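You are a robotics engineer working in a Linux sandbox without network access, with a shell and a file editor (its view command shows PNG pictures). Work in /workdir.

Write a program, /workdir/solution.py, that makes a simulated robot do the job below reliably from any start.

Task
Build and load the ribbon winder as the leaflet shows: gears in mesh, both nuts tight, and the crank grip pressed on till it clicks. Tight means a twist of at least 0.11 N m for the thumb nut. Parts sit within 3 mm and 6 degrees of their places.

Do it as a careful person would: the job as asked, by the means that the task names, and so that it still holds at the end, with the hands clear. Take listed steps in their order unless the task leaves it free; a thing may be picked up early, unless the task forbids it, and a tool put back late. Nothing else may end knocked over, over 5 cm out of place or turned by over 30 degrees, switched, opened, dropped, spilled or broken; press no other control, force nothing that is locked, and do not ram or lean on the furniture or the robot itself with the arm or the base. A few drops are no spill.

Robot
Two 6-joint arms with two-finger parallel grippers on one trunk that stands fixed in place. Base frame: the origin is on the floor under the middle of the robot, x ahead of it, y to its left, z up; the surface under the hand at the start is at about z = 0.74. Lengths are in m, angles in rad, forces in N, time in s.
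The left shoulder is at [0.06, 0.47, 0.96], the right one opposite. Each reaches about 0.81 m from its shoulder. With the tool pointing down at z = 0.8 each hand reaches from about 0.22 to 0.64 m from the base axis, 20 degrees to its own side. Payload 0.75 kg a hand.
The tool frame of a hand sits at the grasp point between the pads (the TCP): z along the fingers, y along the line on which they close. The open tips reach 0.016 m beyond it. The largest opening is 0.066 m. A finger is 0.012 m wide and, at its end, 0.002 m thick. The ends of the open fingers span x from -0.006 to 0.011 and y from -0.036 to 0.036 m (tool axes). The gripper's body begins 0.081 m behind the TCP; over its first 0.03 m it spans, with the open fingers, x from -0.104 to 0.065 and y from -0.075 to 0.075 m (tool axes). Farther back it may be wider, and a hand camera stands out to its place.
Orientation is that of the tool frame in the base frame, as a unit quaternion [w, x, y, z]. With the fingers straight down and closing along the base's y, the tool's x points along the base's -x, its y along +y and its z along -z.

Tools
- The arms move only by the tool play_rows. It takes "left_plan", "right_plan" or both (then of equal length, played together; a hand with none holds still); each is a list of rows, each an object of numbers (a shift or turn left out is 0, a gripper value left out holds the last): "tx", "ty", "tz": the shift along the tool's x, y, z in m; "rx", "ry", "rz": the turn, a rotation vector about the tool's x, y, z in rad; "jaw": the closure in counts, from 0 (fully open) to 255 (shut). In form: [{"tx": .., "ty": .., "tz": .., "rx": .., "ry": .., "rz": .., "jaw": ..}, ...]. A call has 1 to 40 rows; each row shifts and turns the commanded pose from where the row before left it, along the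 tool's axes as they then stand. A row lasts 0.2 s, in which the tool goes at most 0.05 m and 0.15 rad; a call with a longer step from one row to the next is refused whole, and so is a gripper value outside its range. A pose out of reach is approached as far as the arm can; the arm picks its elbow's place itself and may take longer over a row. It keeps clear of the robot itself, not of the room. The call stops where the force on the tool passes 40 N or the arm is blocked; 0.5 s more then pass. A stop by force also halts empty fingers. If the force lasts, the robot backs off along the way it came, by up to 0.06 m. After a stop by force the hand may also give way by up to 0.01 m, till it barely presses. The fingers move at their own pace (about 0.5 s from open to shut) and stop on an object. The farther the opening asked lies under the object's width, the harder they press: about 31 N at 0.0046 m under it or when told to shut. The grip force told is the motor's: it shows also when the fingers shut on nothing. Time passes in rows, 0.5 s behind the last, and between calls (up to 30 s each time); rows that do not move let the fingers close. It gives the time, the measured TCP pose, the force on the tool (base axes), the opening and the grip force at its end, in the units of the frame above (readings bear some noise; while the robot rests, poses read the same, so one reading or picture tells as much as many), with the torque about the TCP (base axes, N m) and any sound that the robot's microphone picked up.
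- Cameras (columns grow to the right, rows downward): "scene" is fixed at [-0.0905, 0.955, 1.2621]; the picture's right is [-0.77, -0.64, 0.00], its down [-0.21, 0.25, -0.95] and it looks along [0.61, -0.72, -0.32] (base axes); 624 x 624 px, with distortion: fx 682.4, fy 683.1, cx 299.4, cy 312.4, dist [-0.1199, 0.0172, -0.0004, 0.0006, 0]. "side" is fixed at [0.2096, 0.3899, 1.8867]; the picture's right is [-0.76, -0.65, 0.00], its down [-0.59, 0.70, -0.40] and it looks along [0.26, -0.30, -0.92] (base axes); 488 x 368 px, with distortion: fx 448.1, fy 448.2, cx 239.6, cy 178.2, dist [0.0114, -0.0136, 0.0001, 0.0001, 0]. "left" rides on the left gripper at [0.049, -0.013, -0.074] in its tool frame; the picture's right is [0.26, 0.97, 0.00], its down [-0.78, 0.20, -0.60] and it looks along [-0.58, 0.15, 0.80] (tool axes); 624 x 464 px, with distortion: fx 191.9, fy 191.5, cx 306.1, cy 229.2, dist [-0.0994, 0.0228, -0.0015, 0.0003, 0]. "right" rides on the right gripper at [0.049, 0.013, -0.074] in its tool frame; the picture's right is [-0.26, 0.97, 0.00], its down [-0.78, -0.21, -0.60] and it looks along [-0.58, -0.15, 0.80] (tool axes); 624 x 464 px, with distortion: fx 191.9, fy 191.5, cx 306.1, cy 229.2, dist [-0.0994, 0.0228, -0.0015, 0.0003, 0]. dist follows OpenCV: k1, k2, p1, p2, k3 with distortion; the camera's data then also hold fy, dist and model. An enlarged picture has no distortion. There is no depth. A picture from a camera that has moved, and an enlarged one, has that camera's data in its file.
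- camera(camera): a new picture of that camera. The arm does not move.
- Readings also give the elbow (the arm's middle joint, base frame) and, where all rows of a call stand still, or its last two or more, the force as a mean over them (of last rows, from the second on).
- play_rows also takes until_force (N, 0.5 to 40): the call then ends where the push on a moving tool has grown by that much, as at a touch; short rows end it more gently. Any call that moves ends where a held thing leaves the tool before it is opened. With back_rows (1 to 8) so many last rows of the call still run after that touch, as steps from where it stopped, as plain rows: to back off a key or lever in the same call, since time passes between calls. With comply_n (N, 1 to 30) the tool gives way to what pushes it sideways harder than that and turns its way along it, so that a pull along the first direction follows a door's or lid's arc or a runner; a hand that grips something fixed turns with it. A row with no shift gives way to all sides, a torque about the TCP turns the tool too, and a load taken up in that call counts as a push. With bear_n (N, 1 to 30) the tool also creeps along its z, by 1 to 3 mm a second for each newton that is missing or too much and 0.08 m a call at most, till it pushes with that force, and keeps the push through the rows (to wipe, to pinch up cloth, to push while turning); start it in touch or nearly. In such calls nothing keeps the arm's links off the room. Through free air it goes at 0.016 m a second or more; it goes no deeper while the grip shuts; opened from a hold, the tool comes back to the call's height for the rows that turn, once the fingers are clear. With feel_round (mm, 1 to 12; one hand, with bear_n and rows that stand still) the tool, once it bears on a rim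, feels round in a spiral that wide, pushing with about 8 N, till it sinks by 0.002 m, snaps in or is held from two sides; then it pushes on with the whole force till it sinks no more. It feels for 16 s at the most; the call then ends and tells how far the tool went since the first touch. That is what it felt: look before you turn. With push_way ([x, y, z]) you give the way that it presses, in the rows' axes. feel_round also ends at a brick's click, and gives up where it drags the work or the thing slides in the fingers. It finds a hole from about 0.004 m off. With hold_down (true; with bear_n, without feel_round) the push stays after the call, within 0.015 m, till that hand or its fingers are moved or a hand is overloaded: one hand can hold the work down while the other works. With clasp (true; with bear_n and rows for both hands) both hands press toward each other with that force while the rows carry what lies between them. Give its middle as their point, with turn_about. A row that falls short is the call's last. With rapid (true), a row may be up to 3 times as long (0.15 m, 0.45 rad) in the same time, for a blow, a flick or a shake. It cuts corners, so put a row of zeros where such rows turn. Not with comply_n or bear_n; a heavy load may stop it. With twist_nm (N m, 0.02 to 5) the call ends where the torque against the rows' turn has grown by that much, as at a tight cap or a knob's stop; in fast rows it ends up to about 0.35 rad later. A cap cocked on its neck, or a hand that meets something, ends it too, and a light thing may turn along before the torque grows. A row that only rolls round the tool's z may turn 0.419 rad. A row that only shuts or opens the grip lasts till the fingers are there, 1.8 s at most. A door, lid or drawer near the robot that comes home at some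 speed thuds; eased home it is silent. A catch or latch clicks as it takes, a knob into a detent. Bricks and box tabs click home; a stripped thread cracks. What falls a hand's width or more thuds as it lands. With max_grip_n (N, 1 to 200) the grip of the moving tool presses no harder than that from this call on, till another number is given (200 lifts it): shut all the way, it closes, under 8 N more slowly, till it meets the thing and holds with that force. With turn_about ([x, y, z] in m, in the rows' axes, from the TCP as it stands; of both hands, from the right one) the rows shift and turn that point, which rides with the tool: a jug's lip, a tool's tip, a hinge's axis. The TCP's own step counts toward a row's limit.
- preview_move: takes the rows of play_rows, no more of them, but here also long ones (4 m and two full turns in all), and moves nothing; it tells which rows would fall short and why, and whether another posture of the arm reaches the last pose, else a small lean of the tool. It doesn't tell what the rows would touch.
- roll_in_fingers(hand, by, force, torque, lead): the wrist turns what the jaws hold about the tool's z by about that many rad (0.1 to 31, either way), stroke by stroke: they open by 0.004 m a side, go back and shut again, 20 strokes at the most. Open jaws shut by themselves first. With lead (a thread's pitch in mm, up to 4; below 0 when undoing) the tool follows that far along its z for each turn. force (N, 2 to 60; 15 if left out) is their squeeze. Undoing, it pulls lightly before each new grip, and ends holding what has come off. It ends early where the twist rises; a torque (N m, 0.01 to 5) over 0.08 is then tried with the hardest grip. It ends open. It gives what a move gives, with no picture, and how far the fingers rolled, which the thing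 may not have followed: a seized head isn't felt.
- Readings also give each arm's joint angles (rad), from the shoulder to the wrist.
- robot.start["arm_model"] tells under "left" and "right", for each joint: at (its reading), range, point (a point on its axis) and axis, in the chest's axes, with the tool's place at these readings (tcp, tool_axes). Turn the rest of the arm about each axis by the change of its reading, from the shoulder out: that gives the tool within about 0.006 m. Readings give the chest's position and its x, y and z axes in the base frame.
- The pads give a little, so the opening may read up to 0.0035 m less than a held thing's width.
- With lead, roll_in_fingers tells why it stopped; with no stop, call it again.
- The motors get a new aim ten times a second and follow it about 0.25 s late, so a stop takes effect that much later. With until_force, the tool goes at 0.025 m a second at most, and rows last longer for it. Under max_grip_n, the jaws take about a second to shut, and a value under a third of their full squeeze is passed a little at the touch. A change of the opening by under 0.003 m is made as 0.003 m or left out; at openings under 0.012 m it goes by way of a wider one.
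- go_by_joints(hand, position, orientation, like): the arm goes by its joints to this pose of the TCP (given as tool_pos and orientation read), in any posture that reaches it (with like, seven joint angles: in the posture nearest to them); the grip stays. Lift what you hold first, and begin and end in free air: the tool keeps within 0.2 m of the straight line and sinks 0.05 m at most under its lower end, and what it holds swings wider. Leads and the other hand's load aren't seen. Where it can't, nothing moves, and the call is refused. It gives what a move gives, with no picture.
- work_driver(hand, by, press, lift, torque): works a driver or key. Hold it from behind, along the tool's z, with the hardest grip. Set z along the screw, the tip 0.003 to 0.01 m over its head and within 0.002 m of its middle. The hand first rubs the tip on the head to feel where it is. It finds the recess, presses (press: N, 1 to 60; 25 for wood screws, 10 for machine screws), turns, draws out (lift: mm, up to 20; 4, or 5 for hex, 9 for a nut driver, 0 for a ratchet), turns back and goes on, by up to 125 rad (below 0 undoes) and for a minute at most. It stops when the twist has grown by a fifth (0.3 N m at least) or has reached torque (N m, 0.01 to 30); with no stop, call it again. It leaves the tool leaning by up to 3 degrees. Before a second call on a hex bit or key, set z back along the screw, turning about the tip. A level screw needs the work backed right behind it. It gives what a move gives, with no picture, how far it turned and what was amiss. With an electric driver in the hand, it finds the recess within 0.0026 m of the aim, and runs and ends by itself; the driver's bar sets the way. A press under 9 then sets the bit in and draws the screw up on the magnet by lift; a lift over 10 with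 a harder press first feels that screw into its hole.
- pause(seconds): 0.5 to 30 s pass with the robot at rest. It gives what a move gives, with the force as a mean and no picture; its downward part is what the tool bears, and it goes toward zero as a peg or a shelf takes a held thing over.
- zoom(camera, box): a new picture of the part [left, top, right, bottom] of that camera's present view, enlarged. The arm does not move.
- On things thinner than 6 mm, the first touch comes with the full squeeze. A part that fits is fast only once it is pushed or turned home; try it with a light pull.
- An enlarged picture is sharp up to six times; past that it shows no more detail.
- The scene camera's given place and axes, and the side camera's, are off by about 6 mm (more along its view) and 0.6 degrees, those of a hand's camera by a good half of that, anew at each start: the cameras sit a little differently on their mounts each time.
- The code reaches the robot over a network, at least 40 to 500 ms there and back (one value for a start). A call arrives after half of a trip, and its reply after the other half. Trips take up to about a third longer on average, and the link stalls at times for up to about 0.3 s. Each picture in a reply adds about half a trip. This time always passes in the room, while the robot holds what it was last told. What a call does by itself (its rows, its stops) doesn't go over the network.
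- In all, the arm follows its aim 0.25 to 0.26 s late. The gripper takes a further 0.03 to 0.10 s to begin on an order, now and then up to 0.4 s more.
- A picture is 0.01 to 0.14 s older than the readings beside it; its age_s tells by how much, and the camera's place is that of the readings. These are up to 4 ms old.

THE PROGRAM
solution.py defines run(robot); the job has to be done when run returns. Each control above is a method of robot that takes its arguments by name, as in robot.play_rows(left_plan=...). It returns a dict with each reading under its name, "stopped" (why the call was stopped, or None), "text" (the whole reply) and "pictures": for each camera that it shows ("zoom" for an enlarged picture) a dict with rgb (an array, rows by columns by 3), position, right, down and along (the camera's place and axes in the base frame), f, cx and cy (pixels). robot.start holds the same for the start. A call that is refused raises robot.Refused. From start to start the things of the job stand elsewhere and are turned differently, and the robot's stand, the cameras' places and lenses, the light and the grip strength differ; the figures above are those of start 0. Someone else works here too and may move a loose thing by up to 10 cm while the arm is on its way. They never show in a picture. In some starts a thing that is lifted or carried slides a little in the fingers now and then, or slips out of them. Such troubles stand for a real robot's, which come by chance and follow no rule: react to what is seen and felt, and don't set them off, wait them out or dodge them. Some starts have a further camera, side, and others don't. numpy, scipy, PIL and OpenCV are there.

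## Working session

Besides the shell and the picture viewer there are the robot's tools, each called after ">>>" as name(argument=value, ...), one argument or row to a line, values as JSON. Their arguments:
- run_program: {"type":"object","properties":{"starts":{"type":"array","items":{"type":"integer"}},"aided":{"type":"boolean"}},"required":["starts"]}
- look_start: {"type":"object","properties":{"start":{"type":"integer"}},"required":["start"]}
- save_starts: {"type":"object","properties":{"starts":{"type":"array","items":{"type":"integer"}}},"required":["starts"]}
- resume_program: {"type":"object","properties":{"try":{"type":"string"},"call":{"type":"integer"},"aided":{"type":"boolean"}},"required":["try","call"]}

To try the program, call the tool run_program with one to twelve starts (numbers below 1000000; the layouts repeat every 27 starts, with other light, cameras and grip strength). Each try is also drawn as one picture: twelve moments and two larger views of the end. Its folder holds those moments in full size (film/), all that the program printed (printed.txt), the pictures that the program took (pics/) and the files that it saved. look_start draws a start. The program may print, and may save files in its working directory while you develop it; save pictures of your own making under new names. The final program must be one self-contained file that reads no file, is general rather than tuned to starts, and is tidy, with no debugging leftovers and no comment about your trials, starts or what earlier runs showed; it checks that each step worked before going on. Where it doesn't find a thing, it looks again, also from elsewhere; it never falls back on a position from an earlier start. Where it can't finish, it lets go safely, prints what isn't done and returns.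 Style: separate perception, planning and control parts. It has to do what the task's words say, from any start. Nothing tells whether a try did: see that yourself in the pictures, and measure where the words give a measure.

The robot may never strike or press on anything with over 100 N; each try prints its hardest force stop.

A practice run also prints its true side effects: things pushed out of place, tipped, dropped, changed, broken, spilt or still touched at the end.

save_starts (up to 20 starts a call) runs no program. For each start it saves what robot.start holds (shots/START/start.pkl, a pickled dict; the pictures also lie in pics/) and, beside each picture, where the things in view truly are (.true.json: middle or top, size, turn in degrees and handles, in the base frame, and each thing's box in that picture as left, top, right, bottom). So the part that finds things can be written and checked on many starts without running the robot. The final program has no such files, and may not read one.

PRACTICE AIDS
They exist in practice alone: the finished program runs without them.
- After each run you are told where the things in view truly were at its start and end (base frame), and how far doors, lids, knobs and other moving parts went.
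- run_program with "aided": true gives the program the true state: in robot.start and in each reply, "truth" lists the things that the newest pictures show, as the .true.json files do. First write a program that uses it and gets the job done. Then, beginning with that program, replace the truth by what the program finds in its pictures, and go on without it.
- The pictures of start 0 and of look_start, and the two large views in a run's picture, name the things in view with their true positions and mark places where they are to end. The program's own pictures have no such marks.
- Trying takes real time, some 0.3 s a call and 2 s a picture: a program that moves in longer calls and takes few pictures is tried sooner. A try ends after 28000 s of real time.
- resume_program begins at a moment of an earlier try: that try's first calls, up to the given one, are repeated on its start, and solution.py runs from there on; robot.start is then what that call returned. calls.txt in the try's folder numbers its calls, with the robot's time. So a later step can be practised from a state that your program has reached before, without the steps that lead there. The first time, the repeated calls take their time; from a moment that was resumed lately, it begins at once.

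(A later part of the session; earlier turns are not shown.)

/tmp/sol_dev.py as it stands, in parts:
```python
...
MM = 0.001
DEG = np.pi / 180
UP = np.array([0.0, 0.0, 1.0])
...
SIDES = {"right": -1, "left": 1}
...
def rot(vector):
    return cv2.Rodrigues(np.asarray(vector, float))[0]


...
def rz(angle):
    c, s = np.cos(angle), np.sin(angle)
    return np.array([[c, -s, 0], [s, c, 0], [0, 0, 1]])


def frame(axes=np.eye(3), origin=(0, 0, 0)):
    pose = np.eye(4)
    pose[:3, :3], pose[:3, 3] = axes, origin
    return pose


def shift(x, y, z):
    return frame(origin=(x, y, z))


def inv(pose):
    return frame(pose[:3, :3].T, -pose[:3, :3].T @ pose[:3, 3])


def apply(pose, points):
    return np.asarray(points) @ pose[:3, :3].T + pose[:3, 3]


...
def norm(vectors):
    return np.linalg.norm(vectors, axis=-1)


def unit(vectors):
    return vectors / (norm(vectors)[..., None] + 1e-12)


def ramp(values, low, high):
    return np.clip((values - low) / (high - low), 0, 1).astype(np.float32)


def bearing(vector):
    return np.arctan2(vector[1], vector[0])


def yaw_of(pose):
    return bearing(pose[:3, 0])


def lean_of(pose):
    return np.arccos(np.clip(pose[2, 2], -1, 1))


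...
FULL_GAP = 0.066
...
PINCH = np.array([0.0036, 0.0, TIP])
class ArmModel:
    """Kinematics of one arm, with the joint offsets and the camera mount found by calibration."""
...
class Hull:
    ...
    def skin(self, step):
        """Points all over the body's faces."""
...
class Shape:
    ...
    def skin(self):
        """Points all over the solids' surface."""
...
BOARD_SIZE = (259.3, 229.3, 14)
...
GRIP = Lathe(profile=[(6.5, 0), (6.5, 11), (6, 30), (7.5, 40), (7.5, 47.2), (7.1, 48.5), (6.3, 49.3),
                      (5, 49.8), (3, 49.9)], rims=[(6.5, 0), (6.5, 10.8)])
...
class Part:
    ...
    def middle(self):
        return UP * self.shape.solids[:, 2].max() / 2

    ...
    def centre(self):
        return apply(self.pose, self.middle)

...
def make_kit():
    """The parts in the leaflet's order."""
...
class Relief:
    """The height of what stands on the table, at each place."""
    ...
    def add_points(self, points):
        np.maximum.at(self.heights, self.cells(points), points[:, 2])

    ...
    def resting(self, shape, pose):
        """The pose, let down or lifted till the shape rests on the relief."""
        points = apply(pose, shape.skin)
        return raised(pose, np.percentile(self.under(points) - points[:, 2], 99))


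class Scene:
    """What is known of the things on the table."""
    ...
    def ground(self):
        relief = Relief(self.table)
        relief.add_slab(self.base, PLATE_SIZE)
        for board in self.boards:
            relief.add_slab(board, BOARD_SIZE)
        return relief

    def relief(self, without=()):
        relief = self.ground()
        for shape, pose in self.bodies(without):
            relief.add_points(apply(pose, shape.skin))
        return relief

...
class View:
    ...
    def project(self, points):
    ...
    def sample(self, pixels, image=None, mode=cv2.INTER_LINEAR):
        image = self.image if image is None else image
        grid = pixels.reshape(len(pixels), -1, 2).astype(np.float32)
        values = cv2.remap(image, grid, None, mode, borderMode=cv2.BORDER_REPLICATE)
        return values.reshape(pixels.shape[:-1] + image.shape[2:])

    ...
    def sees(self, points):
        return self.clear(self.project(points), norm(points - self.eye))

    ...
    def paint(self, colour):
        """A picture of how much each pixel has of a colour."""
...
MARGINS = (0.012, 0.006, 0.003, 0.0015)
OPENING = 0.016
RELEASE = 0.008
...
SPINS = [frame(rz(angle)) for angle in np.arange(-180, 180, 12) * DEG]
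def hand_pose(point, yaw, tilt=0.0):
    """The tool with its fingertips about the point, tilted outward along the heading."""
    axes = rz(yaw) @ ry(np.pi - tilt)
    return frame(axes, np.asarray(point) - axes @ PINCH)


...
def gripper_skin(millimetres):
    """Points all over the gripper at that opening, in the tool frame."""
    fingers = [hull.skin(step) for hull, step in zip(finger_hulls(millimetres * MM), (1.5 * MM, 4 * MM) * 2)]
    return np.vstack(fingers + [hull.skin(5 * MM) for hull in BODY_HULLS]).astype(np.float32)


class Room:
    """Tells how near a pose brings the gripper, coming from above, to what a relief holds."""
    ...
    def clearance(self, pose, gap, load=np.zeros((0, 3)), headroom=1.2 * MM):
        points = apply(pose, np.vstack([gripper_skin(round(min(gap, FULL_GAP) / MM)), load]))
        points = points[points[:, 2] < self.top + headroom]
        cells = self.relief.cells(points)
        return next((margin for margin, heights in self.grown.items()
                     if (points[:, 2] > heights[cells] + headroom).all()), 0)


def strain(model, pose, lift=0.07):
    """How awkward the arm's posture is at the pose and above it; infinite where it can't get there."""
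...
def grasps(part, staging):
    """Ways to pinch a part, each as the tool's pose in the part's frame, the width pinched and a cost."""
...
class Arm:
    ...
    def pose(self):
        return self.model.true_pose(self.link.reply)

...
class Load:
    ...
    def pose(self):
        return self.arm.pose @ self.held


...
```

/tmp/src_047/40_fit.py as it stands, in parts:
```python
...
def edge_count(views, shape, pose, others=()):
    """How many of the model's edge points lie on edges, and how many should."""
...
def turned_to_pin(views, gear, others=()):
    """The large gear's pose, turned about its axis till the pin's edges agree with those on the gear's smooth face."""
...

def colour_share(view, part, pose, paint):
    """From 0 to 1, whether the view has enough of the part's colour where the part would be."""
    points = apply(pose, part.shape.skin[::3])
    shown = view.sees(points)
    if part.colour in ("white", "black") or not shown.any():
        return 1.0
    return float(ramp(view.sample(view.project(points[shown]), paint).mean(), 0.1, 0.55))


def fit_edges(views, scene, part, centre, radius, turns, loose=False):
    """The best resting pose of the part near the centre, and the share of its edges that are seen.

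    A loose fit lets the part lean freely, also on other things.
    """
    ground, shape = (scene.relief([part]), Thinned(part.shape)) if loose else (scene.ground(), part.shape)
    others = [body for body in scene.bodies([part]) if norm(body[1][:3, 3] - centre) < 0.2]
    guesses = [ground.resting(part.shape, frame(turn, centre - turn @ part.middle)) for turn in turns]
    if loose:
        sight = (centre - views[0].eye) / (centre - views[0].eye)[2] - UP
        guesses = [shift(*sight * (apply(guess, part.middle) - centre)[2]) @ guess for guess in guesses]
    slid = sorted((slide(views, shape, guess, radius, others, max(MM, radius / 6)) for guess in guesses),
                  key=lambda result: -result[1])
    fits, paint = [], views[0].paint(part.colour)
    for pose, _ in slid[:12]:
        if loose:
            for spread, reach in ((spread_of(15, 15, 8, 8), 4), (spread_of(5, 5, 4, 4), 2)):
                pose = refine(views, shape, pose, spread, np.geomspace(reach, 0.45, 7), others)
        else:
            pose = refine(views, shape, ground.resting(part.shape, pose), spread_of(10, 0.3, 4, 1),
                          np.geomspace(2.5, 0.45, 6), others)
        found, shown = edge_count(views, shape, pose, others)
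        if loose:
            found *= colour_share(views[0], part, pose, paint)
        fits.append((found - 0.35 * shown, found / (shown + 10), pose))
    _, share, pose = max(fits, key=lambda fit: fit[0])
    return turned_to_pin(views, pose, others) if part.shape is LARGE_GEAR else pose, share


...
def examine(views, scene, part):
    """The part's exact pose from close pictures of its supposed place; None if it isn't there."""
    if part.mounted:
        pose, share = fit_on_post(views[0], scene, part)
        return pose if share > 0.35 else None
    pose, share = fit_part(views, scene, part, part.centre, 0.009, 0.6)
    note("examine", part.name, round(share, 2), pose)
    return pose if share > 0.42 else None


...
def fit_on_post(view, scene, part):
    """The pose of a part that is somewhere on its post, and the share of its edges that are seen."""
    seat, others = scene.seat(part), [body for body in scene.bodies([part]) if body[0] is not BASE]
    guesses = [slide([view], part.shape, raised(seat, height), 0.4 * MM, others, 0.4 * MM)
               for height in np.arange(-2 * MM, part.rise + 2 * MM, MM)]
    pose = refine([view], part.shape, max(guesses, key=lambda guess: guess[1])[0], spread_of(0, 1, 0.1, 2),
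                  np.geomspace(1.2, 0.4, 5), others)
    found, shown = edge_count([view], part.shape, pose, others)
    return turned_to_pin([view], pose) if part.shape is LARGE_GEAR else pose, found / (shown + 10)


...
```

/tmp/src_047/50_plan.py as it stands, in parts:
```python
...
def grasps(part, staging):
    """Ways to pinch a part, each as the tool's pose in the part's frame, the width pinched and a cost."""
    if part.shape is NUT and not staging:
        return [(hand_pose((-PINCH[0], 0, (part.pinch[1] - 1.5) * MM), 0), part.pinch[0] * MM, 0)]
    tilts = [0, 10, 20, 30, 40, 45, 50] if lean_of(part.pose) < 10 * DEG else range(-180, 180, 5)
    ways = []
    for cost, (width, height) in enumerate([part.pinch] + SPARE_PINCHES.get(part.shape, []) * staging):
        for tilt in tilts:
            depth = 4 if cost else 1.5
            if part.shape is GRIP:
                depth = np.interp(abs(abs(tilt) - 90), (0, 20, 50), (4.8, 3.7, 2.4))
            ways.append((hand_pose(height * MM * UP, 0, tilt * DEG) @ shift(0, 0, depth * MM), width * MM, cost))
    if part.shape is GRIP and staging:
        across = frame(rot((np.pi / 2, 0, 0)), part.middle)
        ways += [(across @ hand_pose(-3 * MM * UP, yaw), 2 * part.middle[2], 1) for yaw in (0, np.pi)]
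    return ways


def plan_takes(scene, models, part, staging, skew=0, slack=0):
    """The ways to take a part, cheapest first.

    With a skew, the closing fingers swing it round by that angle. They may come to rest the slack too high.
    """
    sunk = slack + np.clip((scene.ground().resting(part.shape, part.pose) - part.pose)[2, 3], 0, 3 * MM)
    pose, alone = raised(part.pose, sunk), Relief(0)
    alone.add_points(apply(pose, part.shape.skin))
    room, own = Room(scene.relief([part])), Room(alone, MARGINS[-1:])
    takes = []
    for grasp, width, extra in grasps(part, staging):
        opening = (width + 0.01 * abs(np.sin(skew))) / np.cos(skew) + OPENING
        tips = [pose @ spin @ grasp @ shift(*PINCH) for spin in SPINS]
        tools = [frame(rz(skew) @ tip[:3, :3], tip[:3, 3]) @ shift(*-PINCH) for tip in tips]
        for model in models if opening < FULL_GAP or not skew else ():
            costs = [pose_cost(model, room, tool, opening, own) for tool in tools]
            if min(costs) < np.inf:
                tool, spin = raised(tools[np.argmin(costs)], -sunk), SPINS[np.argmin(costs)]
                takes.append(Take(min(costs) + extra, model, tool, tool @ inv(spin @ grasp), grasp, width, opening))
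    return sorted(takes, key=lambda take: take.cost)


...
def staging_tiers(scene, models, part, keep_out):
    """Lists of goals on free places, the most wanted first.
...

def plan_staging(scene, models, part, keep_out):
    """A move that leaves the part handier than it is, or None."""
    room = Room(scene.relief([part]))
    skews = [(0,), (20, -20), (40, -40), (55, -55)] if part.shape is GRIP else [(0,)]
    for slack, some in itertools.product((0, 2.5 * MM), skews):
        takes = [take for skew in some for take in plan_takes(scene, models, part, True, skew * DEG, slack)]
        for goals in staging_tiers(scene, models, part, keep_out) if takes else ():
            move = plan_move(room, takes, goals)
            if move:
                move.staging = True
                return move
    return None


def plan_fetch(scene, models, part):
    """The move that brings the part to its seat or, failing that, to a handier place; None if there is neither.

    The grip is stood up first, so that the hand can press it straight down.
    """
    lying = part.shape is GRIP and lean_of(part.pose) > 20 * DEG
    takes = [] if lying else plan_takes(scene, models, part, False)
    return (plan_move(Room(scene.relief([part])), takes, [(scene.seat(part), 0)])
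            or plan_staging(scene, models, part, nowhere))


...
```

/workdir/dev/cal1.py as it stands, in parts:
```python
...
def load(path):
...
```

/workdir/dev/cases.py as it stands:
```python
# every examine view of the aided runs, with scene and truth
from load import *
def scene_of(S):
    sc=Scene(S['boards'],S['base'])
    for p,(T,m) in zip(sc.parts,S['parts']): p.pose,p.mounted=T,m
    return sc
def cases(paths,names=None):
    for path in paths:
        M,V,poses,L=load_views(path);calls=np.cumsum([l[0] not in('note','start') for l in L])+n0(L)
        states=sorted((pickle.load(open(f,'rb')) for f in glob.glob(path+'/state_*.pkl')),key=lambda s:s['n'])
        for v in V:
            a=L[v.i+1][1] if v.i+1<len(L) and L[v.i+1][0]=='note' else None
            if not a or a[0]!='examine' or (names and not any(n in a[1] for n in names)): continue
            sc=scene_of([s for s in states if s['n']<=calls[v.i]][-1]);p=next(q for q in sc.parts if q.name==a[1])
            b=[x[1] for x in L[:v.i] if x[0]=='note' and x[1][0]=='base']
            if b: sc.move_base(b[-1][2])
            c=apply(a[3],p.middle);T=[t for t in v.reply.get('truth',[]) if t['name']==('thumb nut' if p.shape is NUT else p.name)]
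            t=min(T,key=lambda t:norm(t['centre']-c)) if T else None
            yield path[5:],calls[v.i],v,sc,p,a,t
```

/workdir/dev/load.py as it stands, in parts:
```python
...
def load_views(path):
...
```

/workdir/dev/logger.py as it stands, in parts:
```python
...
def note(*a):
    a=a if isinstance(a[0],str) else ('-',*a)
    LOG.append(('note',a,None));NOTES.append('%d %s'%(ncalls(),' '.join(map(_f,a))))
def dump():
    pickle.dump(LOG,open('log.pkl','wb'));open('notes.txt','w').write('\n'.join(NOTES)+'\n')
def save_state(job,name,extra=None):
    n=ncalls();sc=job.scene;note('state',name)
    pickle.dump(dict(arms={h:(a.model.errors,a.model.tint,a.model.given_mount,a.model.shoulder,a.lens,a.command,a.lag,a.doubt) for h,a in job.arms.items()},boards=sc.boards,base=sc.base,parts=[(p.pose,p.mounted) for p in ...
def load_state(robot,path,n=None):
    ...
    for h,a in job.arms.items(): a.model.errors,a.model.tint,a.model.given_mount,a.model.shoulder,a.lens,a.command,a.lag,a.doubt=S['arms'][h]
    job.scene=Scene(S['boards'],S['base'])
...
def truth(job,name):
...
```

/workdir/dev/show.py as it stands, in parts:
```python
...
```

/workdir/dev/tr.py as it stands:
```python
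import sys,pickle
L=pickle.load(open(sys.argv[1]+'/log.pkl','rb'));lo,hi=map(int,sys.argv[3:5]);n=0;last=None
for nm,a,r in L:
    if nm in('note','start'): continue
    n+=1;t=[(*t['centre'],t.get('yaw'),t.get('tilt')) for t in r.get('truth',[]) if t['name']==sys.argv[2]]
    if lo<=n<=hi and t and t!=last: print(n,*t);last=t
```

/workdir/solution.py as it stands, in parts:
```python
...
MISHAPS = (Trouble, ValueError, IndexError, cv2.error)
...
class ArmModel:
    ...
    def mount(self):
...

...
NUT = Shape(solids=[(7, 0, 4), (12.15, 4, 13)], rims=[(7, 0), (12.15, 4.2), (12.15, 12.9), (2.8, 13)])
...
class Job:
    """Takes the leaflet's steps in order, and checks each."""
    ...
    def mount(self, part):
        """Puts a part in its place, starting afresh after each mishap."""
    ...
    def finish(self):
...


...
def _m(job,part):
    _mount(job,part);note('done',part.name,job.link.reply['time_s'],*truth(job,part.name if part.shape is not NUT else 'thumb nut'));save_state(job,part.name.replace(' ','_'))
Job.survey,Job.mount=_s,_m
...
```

```bash
cd /workdir; ls runs | tail -4; ls runs/048_start26; grep -n "grip" runs/048_start26/notes.txt | head -12; cat > dev/t4.py <<'E'
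from cases import *
C=list(cases(['runs/048_start26'],['grip']))
pickle.dump([(sc.boards,sc.base,[(q.pose,q.mounted) for q in sc.parts],a[3],t) for name,n,v,sc,p,a,t in C],open('/tmp/g26.pkl','wb'))
M,V,poses,L=load_views('runs/048_start26');M=list(M.values())
for name,n,v,sc,p,a,t in C[:2]:
    p.pose=a[3];b=sc.boards[0]
    print(n,'centre',p.centre,'true',t['centre'],'axis',p.pose[:3,2],'board',b[:3,3],yaw_of(b)/DEG)
    print(' ends in board frame',apply(inv(b),apply(p.pose,[[0,0,0],[0,0,.05]]))/MM,'from shoulder',norm((p.centre-M[0].shoulder)[:2]),bearing(p.centre-M[0].shoulder)/DEG)
    room=Room(sc.relief([p]));alone=Relief(0);alone.add_points(apply(p.pose,GRIP.skin));own=Room(alone,MARGINS[-1:])
    for skew in (0,20,-20,40,-40,55,-55):
        cnt=dict(tilt=0,reach=0,own=0,room=0,ok=0)
        for grasp,width,extra in grasps(p,True):
            s=skew*DEG;opening=(width+.01*abs(np.sin(s)))/np.cos(s)+OPENING
            if opening>FULL_GAP and skew: continue
            for spin in SPINS:
                tip=p.pose@spin@grasp@shift(*PINCH);T=frame(rz(s)@tip[:3,:3],tip[:3,3])@shift(*-PINCH)
                if np.arccos(-T[2,2])>56*DEG or abs(T[2,1])>.5: cnt['tilt']+=1
                elif strain(M[0],T)==np.inf: cnt['reach']+=1
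                elif not(own.clearance(T,opening) and own.clearance(T,opening-OPENING+RELEASE)): cnt['own']+=1
                elif not room.clearance(T,opening): cnt['room']+=1
                else: cnt['ok']+=1
        print(skew,cnt)
E
python dev/t4.py
```

```text
047_start24
047_start25
047_start26
048_start26
calls.txt
film
film.png
log.pkl
notes.txt
pics
printed.txt
solution.py
state_crank_nut.pkl
state_empty_core.pkl
state_geared_spindle.pkl
state_large_gear.pkl
state_small_gear.pkl
state_spindle_nut.pkl
state_survey.pkl
state_top_flange.pkl
180:432 examine crank grip 0.84 <687.5 -199.6 746.9 y-149 l88.3>
181:432 trouble the crank grip lies where no hand can take it
184:439 check crank grip 0.36 <337.1 -117.7 762.6 y-157 l0.7> <-0.2 0.5 -1.9 y-0 l0.3>
188:461 examine crank grip 0.86 <687.6 -199.5 747.2 y-149 l88.3>
189:461 trouble the crank grip lies where no hand can take it
192:468 check crank grip 0.33 <336.1 -118.1 764.4 y-157 l0.6> <-0.2 0.5 -0.1 y-0 l0.6>
196:490 examine crank grip 0.49 <691.9 -201.6 743.7 y-154 l87.3>
197:490 trouble the crank grip lies where no hand can take it
200:497 check crank grip 0.37 <335.2 -117.8 766.3 y-157 l0.4> <0.6 0.1 1.7 y0 l0.6>
204:519 examine crank grip 0.8 <691.1 -200.8 743.2 y-152 l88.3>
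205:519 trouble the crank grip lies where no hand can take it
208:526 check crank grip 0.33 <336.5 -118.0 764.6 y-157 l0.6> <-0.2 0.6 0.0 y-0 l0.5>
432 centre [ 0.7  -0.22  0.75] true [0.699, -0.218, 0.747] axis [ 0.49 -0.87  0.03] board [ 0.55 -0.24  0.74] 5.756602675331399
 ends in board frame [[141.06  24.86   6.65]
 [160.96 -20.98   8.14]] from shoulder 0.6862609223445874 21.251016371748218
0 {'tilt': 5874, 'reach': 665, 'own': 0, 'room': 1, 'ok': 0}
20 {'tilt': 5832, 'reach': 645, 'own': 0, 'room': 3, 'ok': 0}
-20 {'tilt': 5832, 'reach': 648, 'own': 0, 'room': 0, 'ok': 0}
40 {'tilt': 5832, 'reach': 582, 'own': 35, 'room': 31, 'ok': 0}
-40 {'tilt': 5832, 'reach': 621, 'own': 17, 'room': 10, 'ok': 0}
55 {'tilt': 5832, 'reach': 545, 'own': 59, 'room': 44, 'ok': 0}
-55 {'tilt': 5832, 'reach': 577, 'own': 42, 'room': 29, 'ok': 0}
461 centre [ 0.7  -0.22  0.75] true [0.699, -0.218, 0.747] axis [ 0.49 -0.87  0.03] board [ 0.55 -0.24  0.74] 5.756602675331399
 ends in board frame [[141.17  24.98   6.99]
 [161.03 -20.88   8.44]] from shoulder 0.6863751615902273 21.257875695706655
0 {'tilt': 5874, 'reach': 633, 'own': 30, 'room': 3, 'ok': 0}
20 {'tilt': 5832, 'reach': 595, 'own': 36, 'room': 17, 'ok': 0}
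-20 {'tilt': 5832, 'reach': 615, 'own': 26, 'room': 7, 'ok': 0}
40 {'tilt': 5832, 'reach': 547, 'own': 62, 'room': 39, 'ok': 0}
-40 {'tilt': 5832, 'reach': 587, 'own': 28, 'room': 33, 'ok': 0}
55 {'tilt': 5832, 'reach': 549, 'own': 59, 'room': 40, 'ok': 0}
-55 {'tilt': 5832, 'reach': 543, 'own': 60, 'room': 45, 'ok': 0}
```

```bash
cd /workdir; cat > dev/t5.py <<'E'
from cases import *
G=pickle.load(open('/tmp/g26.pkl','rb'))
S=pickle.load(open('runs/048_start26/state_crank_nut.pkl','rb'))
M=[ArmModel(h,S['start']) for h in SIDES]
for m in M: m.errors=S['arms'][m.side][0]
def scene(k=0):
    boards,base,parts,pose,t=G[k];sc=Scene(boards,base)
    for q,(T,m) in zip(sc.parts,parts): q.pose,q.mounted=T,m
    sc.parts[7].pose=pose;return sc,sc.parts[7]
if __name__=='__main__':
  print(M[0].offsets/DEG)
  for k in (0,1,3):
    sc,p=scene(k)
    room=Room(sc.relief([p]));alone=Relief(0);alone.add_points(apply(p.pose,GRIP.skin));own=Room(alone,MARGINS[-1:])
    ok=[]
    for margin in (16,10,7):
     for skew in (0,10,-10,20,-20,30,-30,40,-40,50,-50):
      for h,w in ((36,14),(42,15)):
       for depth in (4,3,2):
        s=skew*DEG;opening=(w*MM+.01*abs(np.sin(s)))/np.cos(s)+margin*MM
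        for tilt in list(range(-130,-49,5))+list(range(50,131,5)):
          grasp=hand_pose(h*MM*UP,0,tilt*DEG)@shift(0,0,depth*MM)
          for spin in np.arange(0,360,4):
            tip=p.pose@frame(rz(spin*DEG))@grasp@shift(*PINCH)
            if tip[2,2]>-.75 or abs(tip[2,1])>.6: continue
            T=frame(rz(s)@tip[:3,:3],tip[:3,3])@shift(*-PINCH)
            if T[:2,2]@unit(p.centre[:2]-M[0].shoulder[:2])<.35: continue
            if strain(M[0],T)<np.inf and own.clearance(T,opening) and room.clearance(T,opening): ok.append((margin,skew,h,depth,tilt,spin,round(np.arccos(-T[2,2])/DEG),round(np.arcsin(T[2,1])/DEG),room.clearance(T,opening)/MM))
    print(k,len(ok));from collections import Counter
    print(sorted(Counter(o[:4] for o in ok).items()))
    print(ok[:6],flush=True)
E
time timeout 560 python dev/t5.py
```

```text
[-1.04 -0.11  0.1   2.11  0.26  1.25]
0 0
[]
[]
1 1
[((16, 50, 42, 2), 1)]
[(16, 50, 42, 2, 120, np.int64(48), 32, 4, 1.5)]
3 0
[]
[]
real	1m49.520s
user	1m45.642s
sys	0m0.189s
```

```bash
cd /workdir; cat > dev/t6.py <<'E'
from t5 import *
def exact(sc,T,gap):
    P=apply(T,gripper_skin(round(gap/MM)));b=apply(inv(sc.boards[0]),P)
    d=abs(b-[0,0,.007])-np.array(BOARD_SIZE)*MM/2
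    return min((norm(np.maximum(d,0))+np.minimum(d.max(1),0)).min(),P[:,2].min()-sc.table)/MM
for k in (0,1,3):
    sc,p=scene(k);p.pose=sc.ground().resting(GRIP,p.pose);print(k,apply(inv(sc.boards[0]),apply(p.pose,[[0,0,0],[0,0,.05]])).ravel()/MM)
    across=frame(rot((np.pi/2,0,0)),p.middle)
    for gap in (66,60):
      for dz in (-3,-1,1,2.5):
        row=[]
        for dx in (0,2,3.5,5):
          best=(-99,)
          for yaw in (0,np.pi):
           for sg in (1,-1):
            for spin in np.arange(0,360,2):
              T=p.pose@frame(rz(spin*DEG))@across@hand_pose((sg*dx*MM,0,dz*MM),yaw)
              if T[2,2]<-.6 and T[0,2]>.3 and strain(M[0],T)<np.inf: best=max(best,(round(exact(sc,T,gap*MM),1),round(np.arccos(-T[2,2])/DEG),int(yaw>0)))
          row.append('%5.1f t%d y%d'%best)
        print(gap,dz,' | '.join(row))
E
time timeout 560 python dev/t6.py
```

```text
0 [141.06  24.86   6.14 160.96 -20.98   7.63]
66 -3  -4.2 t29 y1 |  -3.0 t29 y1 |  -1.8 t29 y1 |  -1.2 t31 y1
66 -1  -3.6 t29 y1 |  -2.5 t29 y1 |  -1.5 t29 y1 |  -0.4 t29 y1
66 1  -3.1 t27 y1 |  -1.8 t29 y1 |  -1.1 t29 y1 |  -0.1 t29 y1
66 2.5  -2.7 t27 y1 |  -1.5 t29 y1 |  -0.8 t29 y1 |   0.2 t29 y1
60 -3  -3.4 t29 y1 |  -2.3 t29 y1 |  -1.2 t29 y1 |  -0.7 t31 y1
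60 -1  -3.1 t29 y1 |  -1.6 t29 y1 |  -0.8 t29 y1 |   0.1 t29 y1
60 1  -2.3 t27 y1 |  -1.4 t29 y1 |  -0.3 t29 y1 |   0.7 t29 y1
60 2.5  -2.0 t27 y1 |  -1.1 t29 y1 |   0.1 t29 y1 |   1.1 t29 y1
1 [141.17  24.98   6.18 161.03 -20.88   7.64]
66 -3  -4.0 t28 y1 |  -3.0 t30 y1 |  -1.8 t30 y1 |  -1.1 t30 y1
66 -1  -3.4 t28 y1 |  -2.3 t28 y1 |  -1.6 t30 y1 |  -0.5 t30 y1
66 1  -3.1 t28 y1 |  -1.7 t28 y1 |  -1.0 t28 y1 |   0.0 t28 y1
66 2.5  -2.7 t28 y1 |  -1.3 t28 y1 |  -0.6 t28 y1 |   0.4 t28 y1
60 -3  -3.2 t28 y1 |  -2.4 t30 y1 |  -1.3 t30 y1 |  -0.5 t30 y1
60 -1  -2.9 t28 y1 |  -1.5 t28 y1 |  -1.0 t30 y1 |   0.1 t30 y1
60 1  -2.5 t28 y1 |  -1.3 t28 y1 |  -0.1 t28 y1 |   0.9 t28 y1
60 2.5  -2.2 t28 y1 |  -0.9 t28 y1 |   0.3 t28 y1 |   1.4 t28 y1
3 [144.52  23.33   6.15 164.25 -22.59   7.61]
66 -3  -2.6 t30 y1 |  -1.2 t30 y1 |  -0.4 t30 y1 |   0.4 t32 y1
66 -1  -2.1 t30 y1 |  -0.8 t30 y1 |   0.1 t30 y1 |   1.4 t30 y1
66 1  -1.4 t28 y1 |  -0.4 t30 y1 |   0.7 t30 y1 |   2.0 t30 y1
66 2.5  -1.0 t28 y1 |   0.0 t30 y1 |   1.2 t30 y1 |   2.5 t30 y1
60 -3  -2.0 t30 y1 |  -0.5 t30 y1 |   0.3 t30 y1 |   1.3 t32 y1
60 -1  -1.5 t30 y1 |  -0.3 t30 y1 |   0.9 t30 y1 |   2.3 t30 y1
60 1  -0.5 t28 y1 |   0.2 t30 y1 |   1.5 t30 y1 |   2.9 t30 y1
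60 2.5  -0.2 t28 y1 |   0.6 t30 y1 |   2.0 t30 y1 |   3.3 t30 y1
real	0m10.609s
user	0m10.618s
sys	0m0.126s
```

```bash
cd /workdir; python - <<'E'
s=open('src/50_plan.py').read()
old=s[s.index('    if part.shape is GRIP and staging:\n        across'):s.index('    With a skew, the closing fingers')]
new='''    return ways + (end_grasps(part, [0], [0], [0]) if part.shape is GRIP and staging else [])


def end_grasps(part, askews, asides, tilts):
    """Ways to pinch a lying part by its ends: so many degrees from corner to corner, so many millimetres aside."""
    across = frame(rot((np.pi / 2, 0, 0)), part.middle)
    return [(across @ hand_pose(np.array([aside, 0, -3]) * MM, (yaw + askew) * DEG, tilt * DEG), 2 * part.middle[2],
             1 + (abs(askew) + abs(aside)) / 10)
            for yaw, askew, aside, tilt in itertools.product((0, 180), askews, asides, tilts)]


def plan_takes(scene, models, part, ways, skew=0, slack=0):
    """The takes of a part that the ways to pinch it allow, cheapest first.

'''
s=s.replace(old,new)
s=s.replace("for grasp, width, extra in grasps(part, staging):","for grasp, width, extra in ways:")
old=s[s.index('def plan_staging('):s.index('        for goals in staging_tiers(scene, models, part, keep_out) if takes')]
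new='''def take_tiers(scene, models, part):
    """Lists of takes for moving a part, the surest first. The last ones get the grip from close behind an edge."""
    skews = [(0,), (20, -20), (40, -40), (55, -55)] if part.shape is GRIP else [(0,)]
    for slack, some in itertools.product((0, 2.5 * MM), skews):
        yield [take for skew in some for take in plan_takes(scene, models, part, grasps(part, True), skew * DEG, slack)]
    for slack in (0, 2.5 * MM, 5 * MM, 8 * MM) if part.shape is GRIP else ():
        yield plan_takes(scene, models, part, end_grasps(part, (0, 12, -12), (0, 4, -4), (0, 4, 8)), 0, slack)


def plan_staging(scene, models, part, keep_out):
    """A move that leaves the part handier than it is, or None."""
    room = Room(scene.relief([part]))
    for takes in take_tiers(scene, models, part):
'''
s=s.replace(old,new)
s=s.replace("plan_takes(scene, models, part, False)","plan_takes(scene, models, part, grasps(part, False))")
open('src/50_plan.py','w').write(s)
E
cat > dev/t7.py <<'E'
from t5 import *
def tier(sc,p):
    for i,takes in enumerate(take_tiers(sc,M,p)):
        if takes:
            t=min(takes,key=lambda t:t.cost);g=t.grasp
            return 'tier %d w%.0f tilt %.0f askew %.0f pinch %s c%.1f'%(i,t.width/MM,np.arccos(-t.pose[2,2])/DEG,np.arccos(abs(g[2,1]))/DEG,(apply(g,PINCH)/MM).round(),t.cost)
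    return 'NONE'
if __name__=='__main__':
  for k in range(len(G)):
    sc,p=scene(k);t0=time.time();print(k,tier(sc,p),'%.1fs'%(time.time()-t0))
  t0=time.time();m=plan_fetch(sc,M,p);print(m and (m.goal[:3,3],lean_of(m.goal)/DEG),time.time()-t0)
E
time python dev/t7.py
```

```text
0 tier 8 w50 tilt 33 askew 12 pinch [-4.  3. 25.] c4.9 5.8s
1 tier 9 w50 tilt 34 askew 12 pinch [ 0.  3. 25.] c6.0 6.7s
2 tier 9 w50 tilt 34 askew 12 pinch [ 0.  3. 25.] c3.5 7.9s
3 tier 9 w50 tilt 36 askew 12 pinch [ 0.  3. 25.] c4.3 8.0s
4 tier 9 w50 tilt 34 askew 12 pinch [ 0.  3. 25.] c4.3 7.5s
5 tier 9 w50 tilt 35 askew 12 pinch [-4.  3. 25.] c3.9 6.7s
6 tier 9 w50 tilt 34 askew 12 pinch [ 0.  3. 25.] c4.3 8.2s
7 tier 9 w50 tilt 38 askew 12 pinch [-4.  3. 25.] c4.0 6.9s
(array([ 0.44, -0.22,  0.76]), np.float64(89.0)) 8.57759404182434
real	1m7.263s
user	1m5.724s
sys	0m0.174s
```

```bash
cd /workdir; cat dev/e24.py; grep -n " state " runs/048_start26/notes.txt
```

```text
@guarded
def run(robot):
    job=begin(robot);job.bring_base();part=job.scene.parts[6]
    for attempt in range(3):
        try: job.fetch(part);break
        except Trouble as t: print(t);job.recover(part)
    arm,rise=job.load.arm,part.rise;rng=np.random.default_rng(1)
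    for k,(off,force,sway) in enumerate([(0,3,2.5),(1,3,2.5),(1.5,3,2.5),(2,3,2.5),(2,3,4),(1.5,2,2.5),(1.5,3,0),(2,4,3.5),(2.5,3,4),(1.5,3,3.5)]):
        arm.roll(-STROKE-arm.joints[5]);a=rng.uniform(0,6.28)
        seated=shift(off*MM*np.cos(a),off*MM*np.sin(a),0)@job.aim();t0=lean_of(job.load.held)/DEG
        arm.settle(raised(seated,rise+.003),job.load.held[:3,3],.6*MM)
        arm.line(raised(seated,rise-.002),.003,free=False);h0=(job.height()-rise)/MM
        arm.bear(raised(seated,THREAD_START-MM),force,sway*MM);h1=(job.height()-rise)/MM;xy=(inv(job.scene.seat(part))@job.load.pose)[:2,3]/MM
        arm.roll(STROKE-arm.joints[5]);h2=(job.height()-rise)/MM;rest=arm.pose
        arm.line(raised(rest,.007),.003,free=False);up=(arm.pose-rest)[2,3]/MM
        print(k,off,force,sway,'lean %.0f h %.1f %.1f %.1f xy %.1f %.1f up %.1f'%(t0,h0,h1,h2,*xy,up),'OK' if up<2 else 'MISS')
        if up<2:
            z=rest[2,3];to=lambda h: arm.line(raised(arm.pose,z+h-arm.pose[2,3]),.003,free=False)
            to(.003);arm.roll(-STROKE-.15-arm.joints[5]);to(.009)
            for i in range(3):
                if arm.pose[2,3]-z>.004: break
                to(0);arm.jaws(.035);arm.roll(0-arm.joints[5]);arm.jaws(0);to(.003);arm.roll(-STROKE-arm.joints[5]);to(.009)
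        job.back_off()
2:30 state survey
22:84 state large_gear
42:135 state small_gear
64:173 state geared_spindle
83:203 state empty_core
98:236 state top_flange
137:332 state spindle_nut
176:424 state crank_nut
```

```bash
cd /workdir; cat > dev/rest.py <<'E'
# resume from a saved state and do the remaining parts
_mount=Job.mount
def _m(job,part):
    _mount(job,part);note('done',part.name,job.link.reply['time_s'],*truth(job,part.name if part.shape is not NUT else 'thumb nut'));save_state(job,part.name.replace(' ','_'))
Job.mount=_m
@guarded
def run(robot):
    job=load_state(robot,STATE)
    try:
        for p in job.scene.parts[FIRST:LAST]: job.mount(p)
    except MISHAPS as t: print('stopped',t)
    job.finish()
E
cat > dev/mkrest.sh <<'E'
cd /workdir; (cat src/*.py dev/logger.py; echo "STATE,FIRST,LAST='/workdir/runs/$1.pkl',$2,$3"; cat dev/rest.py) > solution.py; python -m py_compile solution.py && rm -rf __pycache__
E
sh dev/mkrest.sh 048_start26/state_crank_nut 7 8
```

```text
(no output)
```

>>> resume_program(
  try="048_start26",
  call=424,
  aided=true,
)

```text
start 26: the program ran to its end; ended at 999 s after 91 calls; force stops 0; side effects: none; picture: runs/049_start26/film.png
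truly, at the start (base frame, m): winder base middle [0.566, 0.048, 0.783], turned -159.0 degrees; large gear middle [0.605, -0.185, 0.766], turned -84.0 degrees; small gear middle [0.573, -0.273, 0.763], turned 136.0 degrees; geared spindle middle [0.619, 0.233, 0.785], turned -89.0 degrees; empty core middle [0.493, 0.246, 0.766], turned -97.0 degrees; top flange middle [0.618, 0.338, 0.76], turned -89.0 degrees; supply roll middle [0.523, 0.325, 0.766], turned 171.0 degrees; thumb nut middle [0.586, -0.404, 0.747], turned -92.0 degrees; thumb nut middle [0.514, -0.21, 0.76], turned -57.0 degrees; crank grip middle [0.699, -0.218, 0.747], turned 32.0 degrees; gear board middle [0.55, -0.237, 0.747], turned -84.0 degrees; spool board middle [0.554, 0.282, 0.747], turned -89.0 degrees
truly, at the end (base frame, m): winder base middle [0.402, -0.066, 0.783], turned -156.0 degrees; large gear middle [0.336, -0.095, 0.765], turned -91.0 degrees; small gear middle [0.38, -0.076, 0.762], turned 169.0 degrees; geared spindle middle [0.408, -0.063, 0.784], turned -114.0 degrees; empty core middle [0.408, -0.064, 0.79], turned -114.0 degrees; top flange middle [0.408, -0.063, 0.809], turned -136.0 degrees; supply roll middle [0.523, 0.325, 0.766], turned 171.0 degrees; thumb nut middle [0.408, -0.063, 0.823], turned 98.0 degrees; thumb nut middle [0.336, -0.095, 0.784], turned 125.0 degrees; crank grip middle [0.336, -0.116, 0.788], turned -68.0 degrees; hair clip box middle [0.31, -0.655, 0.756], turned -90.0 degrees; shipping label middle [0.415, -0.7, 0.815], turned -90.0 degrees; satin petal box middle [0.21, -0.655, 0.755], turned -91.0 degrees; label feeder middle [0.441, -0.7, 0.777], turned -90.0 degrees; spool board middle [0.554, 0.282, 0.747], turned -89.0 degrees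; gear board middle [0.55, -0.237, 0.747], turned -84.0 degrees
```

```bash
cd /workdir; ls runs | tail -3; cat runs/049_start26/notes.txt | cut -c1-170; python dev/tr.py runs/049_start26 'crank grip' 424 520 | head -30; cat dev/multi.py
```

```text
047_start26
048_start26
049_start26
427 base 0.62 <402.3 -65.6 740.6 y-157 l0.3> (0.1 -0.1 0.1|-0.5 1.1 -0.2)
429 base 0.64 <403.5 -66.8 740.7 y-156 l0.4> (-0.1 0.0 0.1|1.2 -1.1 0.1)
429 check large gear <337.1 -95.6 753.8 y-90 l0.4>
432 examine crank grip 0.85 <687.6 -199.7 746.9 y-149 l88.3>
435 examine crank grip 0.47 <688.6 -199.1 745.5 y118 l87.4>
444 take crank grip (0.0 -0.1 0.1|-0.8 -0.7 -1.5) 0.0499 0.0659 <697.4 -222.8 759.6 y-164 l149.9>
448 gap 0.0499
451 held crank grip 0.86 <438.6 -226.6 788.6 y56 l91.3>
460 examine crank grip 0.89 <440.9 -218.9 759.8 y58 l88.7>
466 take crank grip (0.2 0.0 -0.1|-0.1 0.2 -0.3) 0.014 0.03 <482.1 -241.7 768.6 y150 l141.3>
468 gap 0.0136
471 held crank grip 0.8 <463.0 -229.7 775.0 y168 l0.6>
481 examine crank grip 0.82 <466.1 -229.2 754.2 y0 l0.2>
486 take crank grip (0.1 0.1 0.2|-0.3 0.7 -0.1) 0.014 0.03 <468.9 -227.1 803.8 y-144 l179.8>
488 gap 0.0136
491 held crank grip 0.81 <337.1 -125.9 842.3 y11 l3.3>
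492 base 0.74 <402.4 -67.6 742.1 y-157 l0.6> (-0.2 0.2 -0.1|-1.1 -0.9 1.4)
494 held crank grip 0.76 <337.0 -123.3 793.8 y11 l1.0>
494 base 0.7 <402.8 -66.8 741.0 y-157 l0.6> (0.0 -0.3 -0.0|0.4 0.9 -1.1)
503 offer [1.4 0.6 2.3]
505 entry -7.524 [-2.3 -2.9 -1.3]
507 press 4 (-0.0 -0.0 0.1|0.5 -0.1 -0.3) [-2.9 -2.9 7.3] 
508 press 0 (-0.0 -0.0 0.1|0.5 -0.1 -0.3) [1.2 0.0 0.1] 
509 press 7 (-0.6 0.1 0.1|0.3 -1.3 -1.8) [0.2 0.1 11.6] snap
510 press 0 (-0.4 0.2 0.1|0.5 -1.3 -1.6) [2.4 3.4 1.2] snap
512 done crank grip 991.5 (0.336, -0.116, 0.788, -68.0, 0)
512 state crank_grip
# multi.py run:lo:hi ... [scale]
from show import *
I=[];Lb=[];sc=0.62
for a in sys.argv[1:]:
    if ':' not in a: sc=float(a);continue
    r,lo,hi=a.split(':');ims,lab=shots('runs/'+r,int(lo),int(hi));I+=ims;Lb+=[r[4:]+' '+l for l in lab]
n=len(I);sheet(I,'/tmp/a.png',1 if n==1 else 2 if n<=4 else 3 if n<=9 else 4,sc,Lb)
```

```bash
cd /workdir; python dev/multi.py 049_start26:430:452 0.8
```

```text
(no output)
```

View /tmp/a.png

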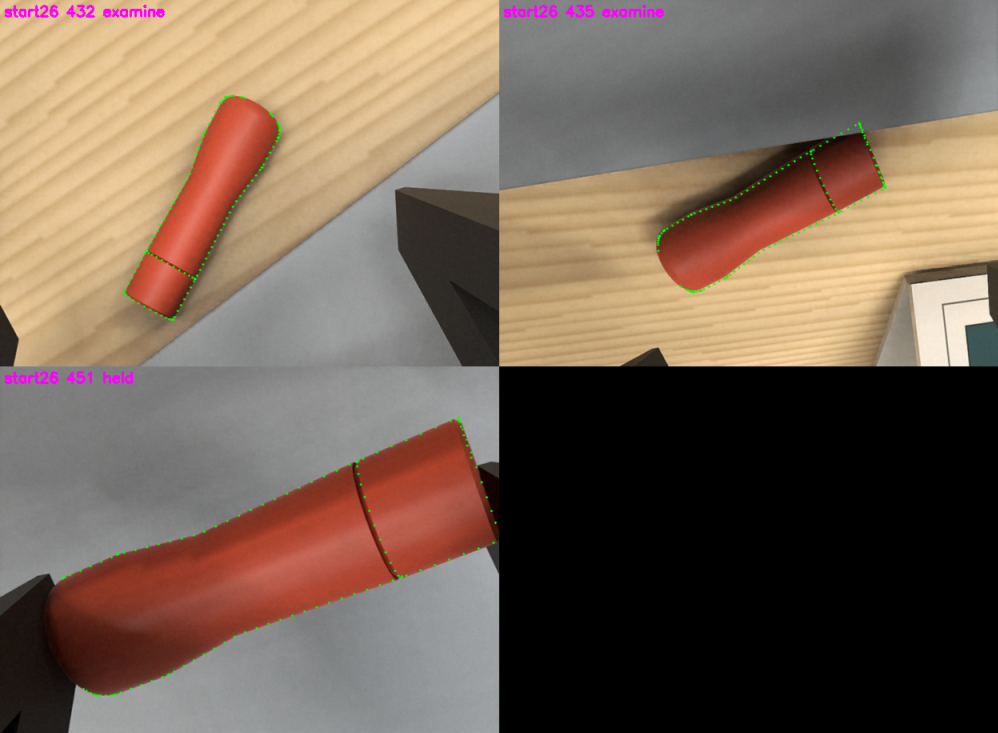

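```bash
cd /workdir; cat > dev/t8.py <<'E'
from cases import *
from collections import defaultdict
R=defaultdict(list);Gs=[]
for path in sorted(glob.glob('runs/03[89]_*')+glob.glob('runs/04[1256]_*')+glob.glob('runs/04[89]_*'))[int(sys.argv[1])::2]:
    try: M,V,poses,L=load_views(path)
    except Exception as e: continue
    kit={p.name:p for p in make_kit()}
    for v in V:
        notes=[]
        for l in L[v.i+1:v.i+4]:
            if l[0]!='note': break
            notes.append(l[1])
        for a in notes:
            if a[0] in('check','examine') and len(a)>3 and a[1] in kit:
                p=kit[a[1]];c=apply(a[3],p.middle);T=[t for t in v.reply.get('truth',[]) if t['name']==('thumb nut' if p.shape is NUT else p.name)]
                d=min([norm(t['centre']-c) for t in T],default=9)/MM
                if a[0]=='check':
                    pts=apply(a[3],p.shape.skin[::3]);sh=v.sees(pts)
                    fill=v.sample(v.project(pts[sh]),v.paint(p.colour)).mean() if sh.any() else -1
                    R[(p.name if p.shape is not NUT else 'nut',d<15)].append((a[2],round(float(fill),2)))
                elif p.shape is GRIP: Gs.append((a[2],round(d),path[5:]))
for k in sorted(R): print(k,len(R[k]),'share',sorted(x[0] for x in R[k])[:4] if k[1] else sorted(x[0] for x in R[k])[-4:],'fill',sorted(x[1] for x in R[k])[:4] if k[1] else sorted(x[1] for x in R[k])[-4:])
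print(sorted(Gs)[:14])
E
(timeout 550 python dev/t8.py 0 > /tmp/o0.txt 2>&1 & sleep 3; timeout 550 python dev/t8.py 1 > /tmp/o1.txt 2>&1; wait); cat /tmp/o0.txt /tmp/o1.txt | sed 's/np.float[0-9]*(\([-0-9.]*\))/\1/g; s/np.//g'
```

```text
('empty core', True_) 14 share [0.49, 0.5, 0.51, 0.52] fill [9.07, 9.07, 9.45, 9.47]
('geared spindle', True_) 15 share [0.53, 0.55, 0.59, 0.6] fill [-4.42, -4.12, -4.12, -4.08]
('large gear', True_) 14 share [0.42, 0.42, 0.45, 0.48] fill [9.68, 9.69, 9.71, 9.76]
('nut', True_) 30 share [0.26, 0.59, 0.61, 0.65] fill [0.14, 0.27, 0.6, 0.72]
('small gear', True_) 16 share [0.45, 0.52, 0.53, 0.6] fill [0.36, 0.71, 0.72, 0.74]
('supply roll', True_) 14 share [0.37, 0.38, 0.46, 0.56] fill [0.49, 0.49, 0.5, 0.51]
('top flange', True_) 14 share [0.45, 0.45, 0.5, 0.5] fill [0.47, 0.48, 0.53, 0.58]
[(0.46, 10, '042_start18'), (0.47, 3, '049_start26'), (0.5, 4, '046_start121'), (0.63, 7, '045_start110'), (0.64, 13, '042_start18'), (0.7, 7, '038_start2'), (0.72, 4, '041_start14'), (0.72, 5, '041_start12'), (0.72, 5, '041_start14'), (0.73, 8, '042_start18'), (0.75, 7, '038_start10'), (0.76, 6, '045_start114'), (0.77, 3, '046_start121'), (0.77, 3, '046_start121')]
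('crank grip', False_) 7 share [0.33, 0.36, 0.36, 0.37] fill [0.0, 0.0, 0.0, 0.0]
('empty core', True_) 13 share [0.5, 0.59, 0.59, 0.6] fill [9.28, 9.41, 9.48, 9.48]
('geared spindle', True_) 13 share [0.54, 0.57, 0.58, 0.59] fill [-4.07, -3.97, -3.96, -3.94]
('large gear', True_) 13 share [0.5, 0.5, 0.51, 0.52] fill [9.57, 9.84, 9.86, 9.95]
('nut', False_) 1 share [0.24] fill [0.0]
('nut', True_) 26 share [0.64, 0.65, 0.65, 0.66] fill [0.72, 0.72, 0.72, 0.73]
('small gear', True_) 14 share [0.51, 0.66, 0.66, 0.67] fill [0.7, 0.74, 0.76, 0.76]
('supply roll', True_) 11 share [0.58, 0.66, 0.66, 0.66] fill [0.49, 0.5, 0.51, 0.51]
('top flange', True_) 13 share [0.44, 0.51, 0.52, 0.53] fill [0.6, 0.61, 0.67, 0.71]
[(0, 64, '039_start9'), (0, 67, '038_start4'), (0.43, 3, '038_start16'), (0.49, 8, '048_start26'), (0.53, 9, '048_start26'), (0.57, 8, '048_start26'), (0.66, 4, '038_start16'), (0.68, 2, '038_start16'), (0.68, 5, '038_start7'), (0.7, 3, '041_start13'), (0.7, 7, '038_start7'), (0.7, 7, '042_start19'), (0.71, 6, '042_start17'), (0.72, 8, '045_start112')]
```

```bash
cd /workdir; grep -n "check [a-z]* nut 0.[0-4]" runs/03[89]_*/notes.txt runs/04*/notes.txt | cut -c1-200; python - <<'E'
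s=open('src/40_fit.py').read()
old=s[s.index('def colour_share('):s.index('def fit_edges(')]
new='''def colour_fill(view, part, pose, paint):
    """From 0 to 1, how much of the part's colour the view has where the part would be."""
    points = apply(pose, part.shape.skin[::3])
    shown = view.sees(points)
    if part.colour in ("white", "black") or not shown.any():
        return 1.0
    return view.sample(view.project(points[shown]), paint).mean()


'''
s=s.replace(old,new)
s=s.replace("found *= colour_share(views[0], part, pose, paint)","found *= ramp(colour_fill(views[0], part, pose, paint), 0.1, 0.55)")
old='''    found, shown = edge_count([view], part.shape, pose, others)
    return turned_to_pin([view], pose)'''
new='''    found, shown = edge_count([view], part.shape, pose, others)
    found *= colour_fill(view, part, pose, view.paint(part.colour)) > 0.04
    return turned_to_pin([view], pose)'''
assert old in s
s=s.replace(old,new)
old="    return pose if share > 0.42 else None\n"
assert old in s
s=s.replace(old,"    return pose if share > (0.3 if part.shape is GRIP else 0.42) else None\n")
open('src/40_fit.py','w').write(s)
E
grep -n "" runs/047_start25/calls.txt | sed -n 470,600p | awk '{print $1,$2,$4}' | grep -v play_rows | tr '\n' ';'; ls runs/047_start25/pics | grep png | tail -42 | tr '\n' ' '
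```

```text
runs/039_start11/notes.txt:181:437 check crank nut 0.26 <330.1 -71.3 776.9 y-168 l0.8> <-0.3 0.5 -1.0 y0 l1.1>
runs/045_start120/notes.txt:152:378 check crank nut 0.24 <433.5 -48.9 775.4 y38 l0.8> <-0.3 -0.3 -1.2 y-0 l0.5>
476:476 1016.2 zoom;477:477 1016.7 camera;479:479 1019.9 zoom;502:502 1095.5 zoom;504:504 1102.4 zoom;506:506 1106.4 zoom;508:508 1109.9 zoom;518:518 1128.6 camera;521:521 1136.0 zoom;523:523 1141.6 zoom;526:526 1149.8 zoom;536:536 1170.8 zoom;537:537 1171.3 camera;539:539 1174.9 zoom;559:559 1232.5 zoom;561:561 1238.7 zoom;574:574 1263.1 camera;577:577 1270.7 zoom;579:579 1277.4 zoom;582:582 1284.3 zoom;590:590 1302.0 zoom;591:591 1302.5 camera;593:593 1305.8 zoom;413_zoom.png 420_zoom.png 427_zoom.png 436_zoom.png 445_zoom.png 450_zoom.png 457_zoom.png 465_zoom.png 479_zoom.png 482_zoom.png 485_zoom.png 488_zoom.png 500_zoom.png 513_zoom.png 526_zoom.png 527_right.png 529_zoom.png 554_zoom.png 556_zoom.png 558_zoom.png 560_zoom.png 570_right.png 573_zoom.png 576_zoom.png 579_zoom.png 589_zoom.png 590_right.png 592_zoom.png 613_zoom.png 615_zoom.png 628_right.png 632_zoom.png 634_zoom.png 637_zoom.png 645_zoom.png 646_right.png 648_zoom.png 667_zoom.png 681_zoom.png 682_left.png 684_zoom.png 698_zoom.png 
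```

```bash
cd /workdir; python - <<'E'
from PIL import Image,ImageDraw
ns='526_zoom 529_zoom 554_zoom 556_zoom 558_zoom 560_zoom 573_zoom 576_zoom 579_zoom 589_zoom 592_zoom 613_zoom 615_zoom 632_zoom 634_zoom 637_zoom 645_zoom 648_zoom'.split()
W=Image.new('RGB',(390*5,290*4))
for k,n in enumerate(ns):
    i=Image.open('runs/047_start25/pics/%s.png'%n).convert('RGB').resize((390,290));ImageDraw.Draw(i).text((4,4),n,fill=(255,0,255));W.paste(i,(k%5*390,k//5*290))
W.resize((1625,967)).save('/tmp/a.png')
E
sed -n 476,506p runs/047_start25/calls.txt | tr '\n' ';'; sed -n 178,190p runs/039_start11/notes.txt | cut -c1-150
```

```text
476 1016.2 s zoom;477 1016.7 s camera;478 1019.6 s play_rows;479 1019.9 s zoom;480 1022.0 s play_rows;481 1024.2 s play_rows;482 1025.8 s play_rows;483 1027.4 s play_rows;484 1030.0 s play_rows;485 1031.7 s play_rows;486 1033.3 s play_rows;487 1035.3 s play_rows;488 1037.3 s play_rows;489 1057.7 s play_rows;490 1059.8 s play_rows;491 1061.3 s play_rows;492 1062.7 s play_rows;493 1068.9 s play_rows;494 1070.2 s play_rows;495 1076.5 s play_rows;496 1078.0 s play_rows;497 1084.2 s play_rows;498 1085.6 s play_rows;499 1091.8 s play_rows;500 1093.2 s play_rows;501 1095.3 s play_rows;502 1095.5 s zoom;503 1102.1 s play_rows;504 1102.4 s zoom;505 1106.1 s play_rows;506 1106.4 s zoom;422 offer [-0.9 0.4 3.3]
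434 wrench 0.3497 10
437 base 0.4 <400.3 -55.5 740.2 y-168 l0.4> (-0.2 0.2 0.8|-1.1 3.2 0.6)
437 check crank nut 0.26 <330.1 -71.3 776.9 y-168 l0.8> <-0.3 0.5 -1.0 y0 l1.1>
437 trouble the crank nut does not sit in its place
441 base 0.6 <400.5 -54.9 740.9 y-166 l0.5>
444 base 0.53 <400.2 -54.4 740.1 y-165 l0.7> (-0.2 0.0 0.3|-0.2 0.5 -0.8)
444 check crank nut 0.71 <330.7 -72.4 776.8 y-165 l0.0> <-0.4 0.1 -1.2 y-0 l0.7>
449 examine crank nut 0.75 <330.6 -72.5 776.6 y-165 l0.1> [-0.1 -0.0 -0.3]
452 offer [0.2 0.1 4.2]
454 stroke -2.555 -0.1788 [3.0 3.4 1.2] [-1.9 0.2 3.0] 0.0236
457 examine crank nut 0.64 <330.4 -73.3 777.2 y-165 l0.2> [-0.2 -0.8 0.6]
460 offer [0.1 -0.1 3.0]
```

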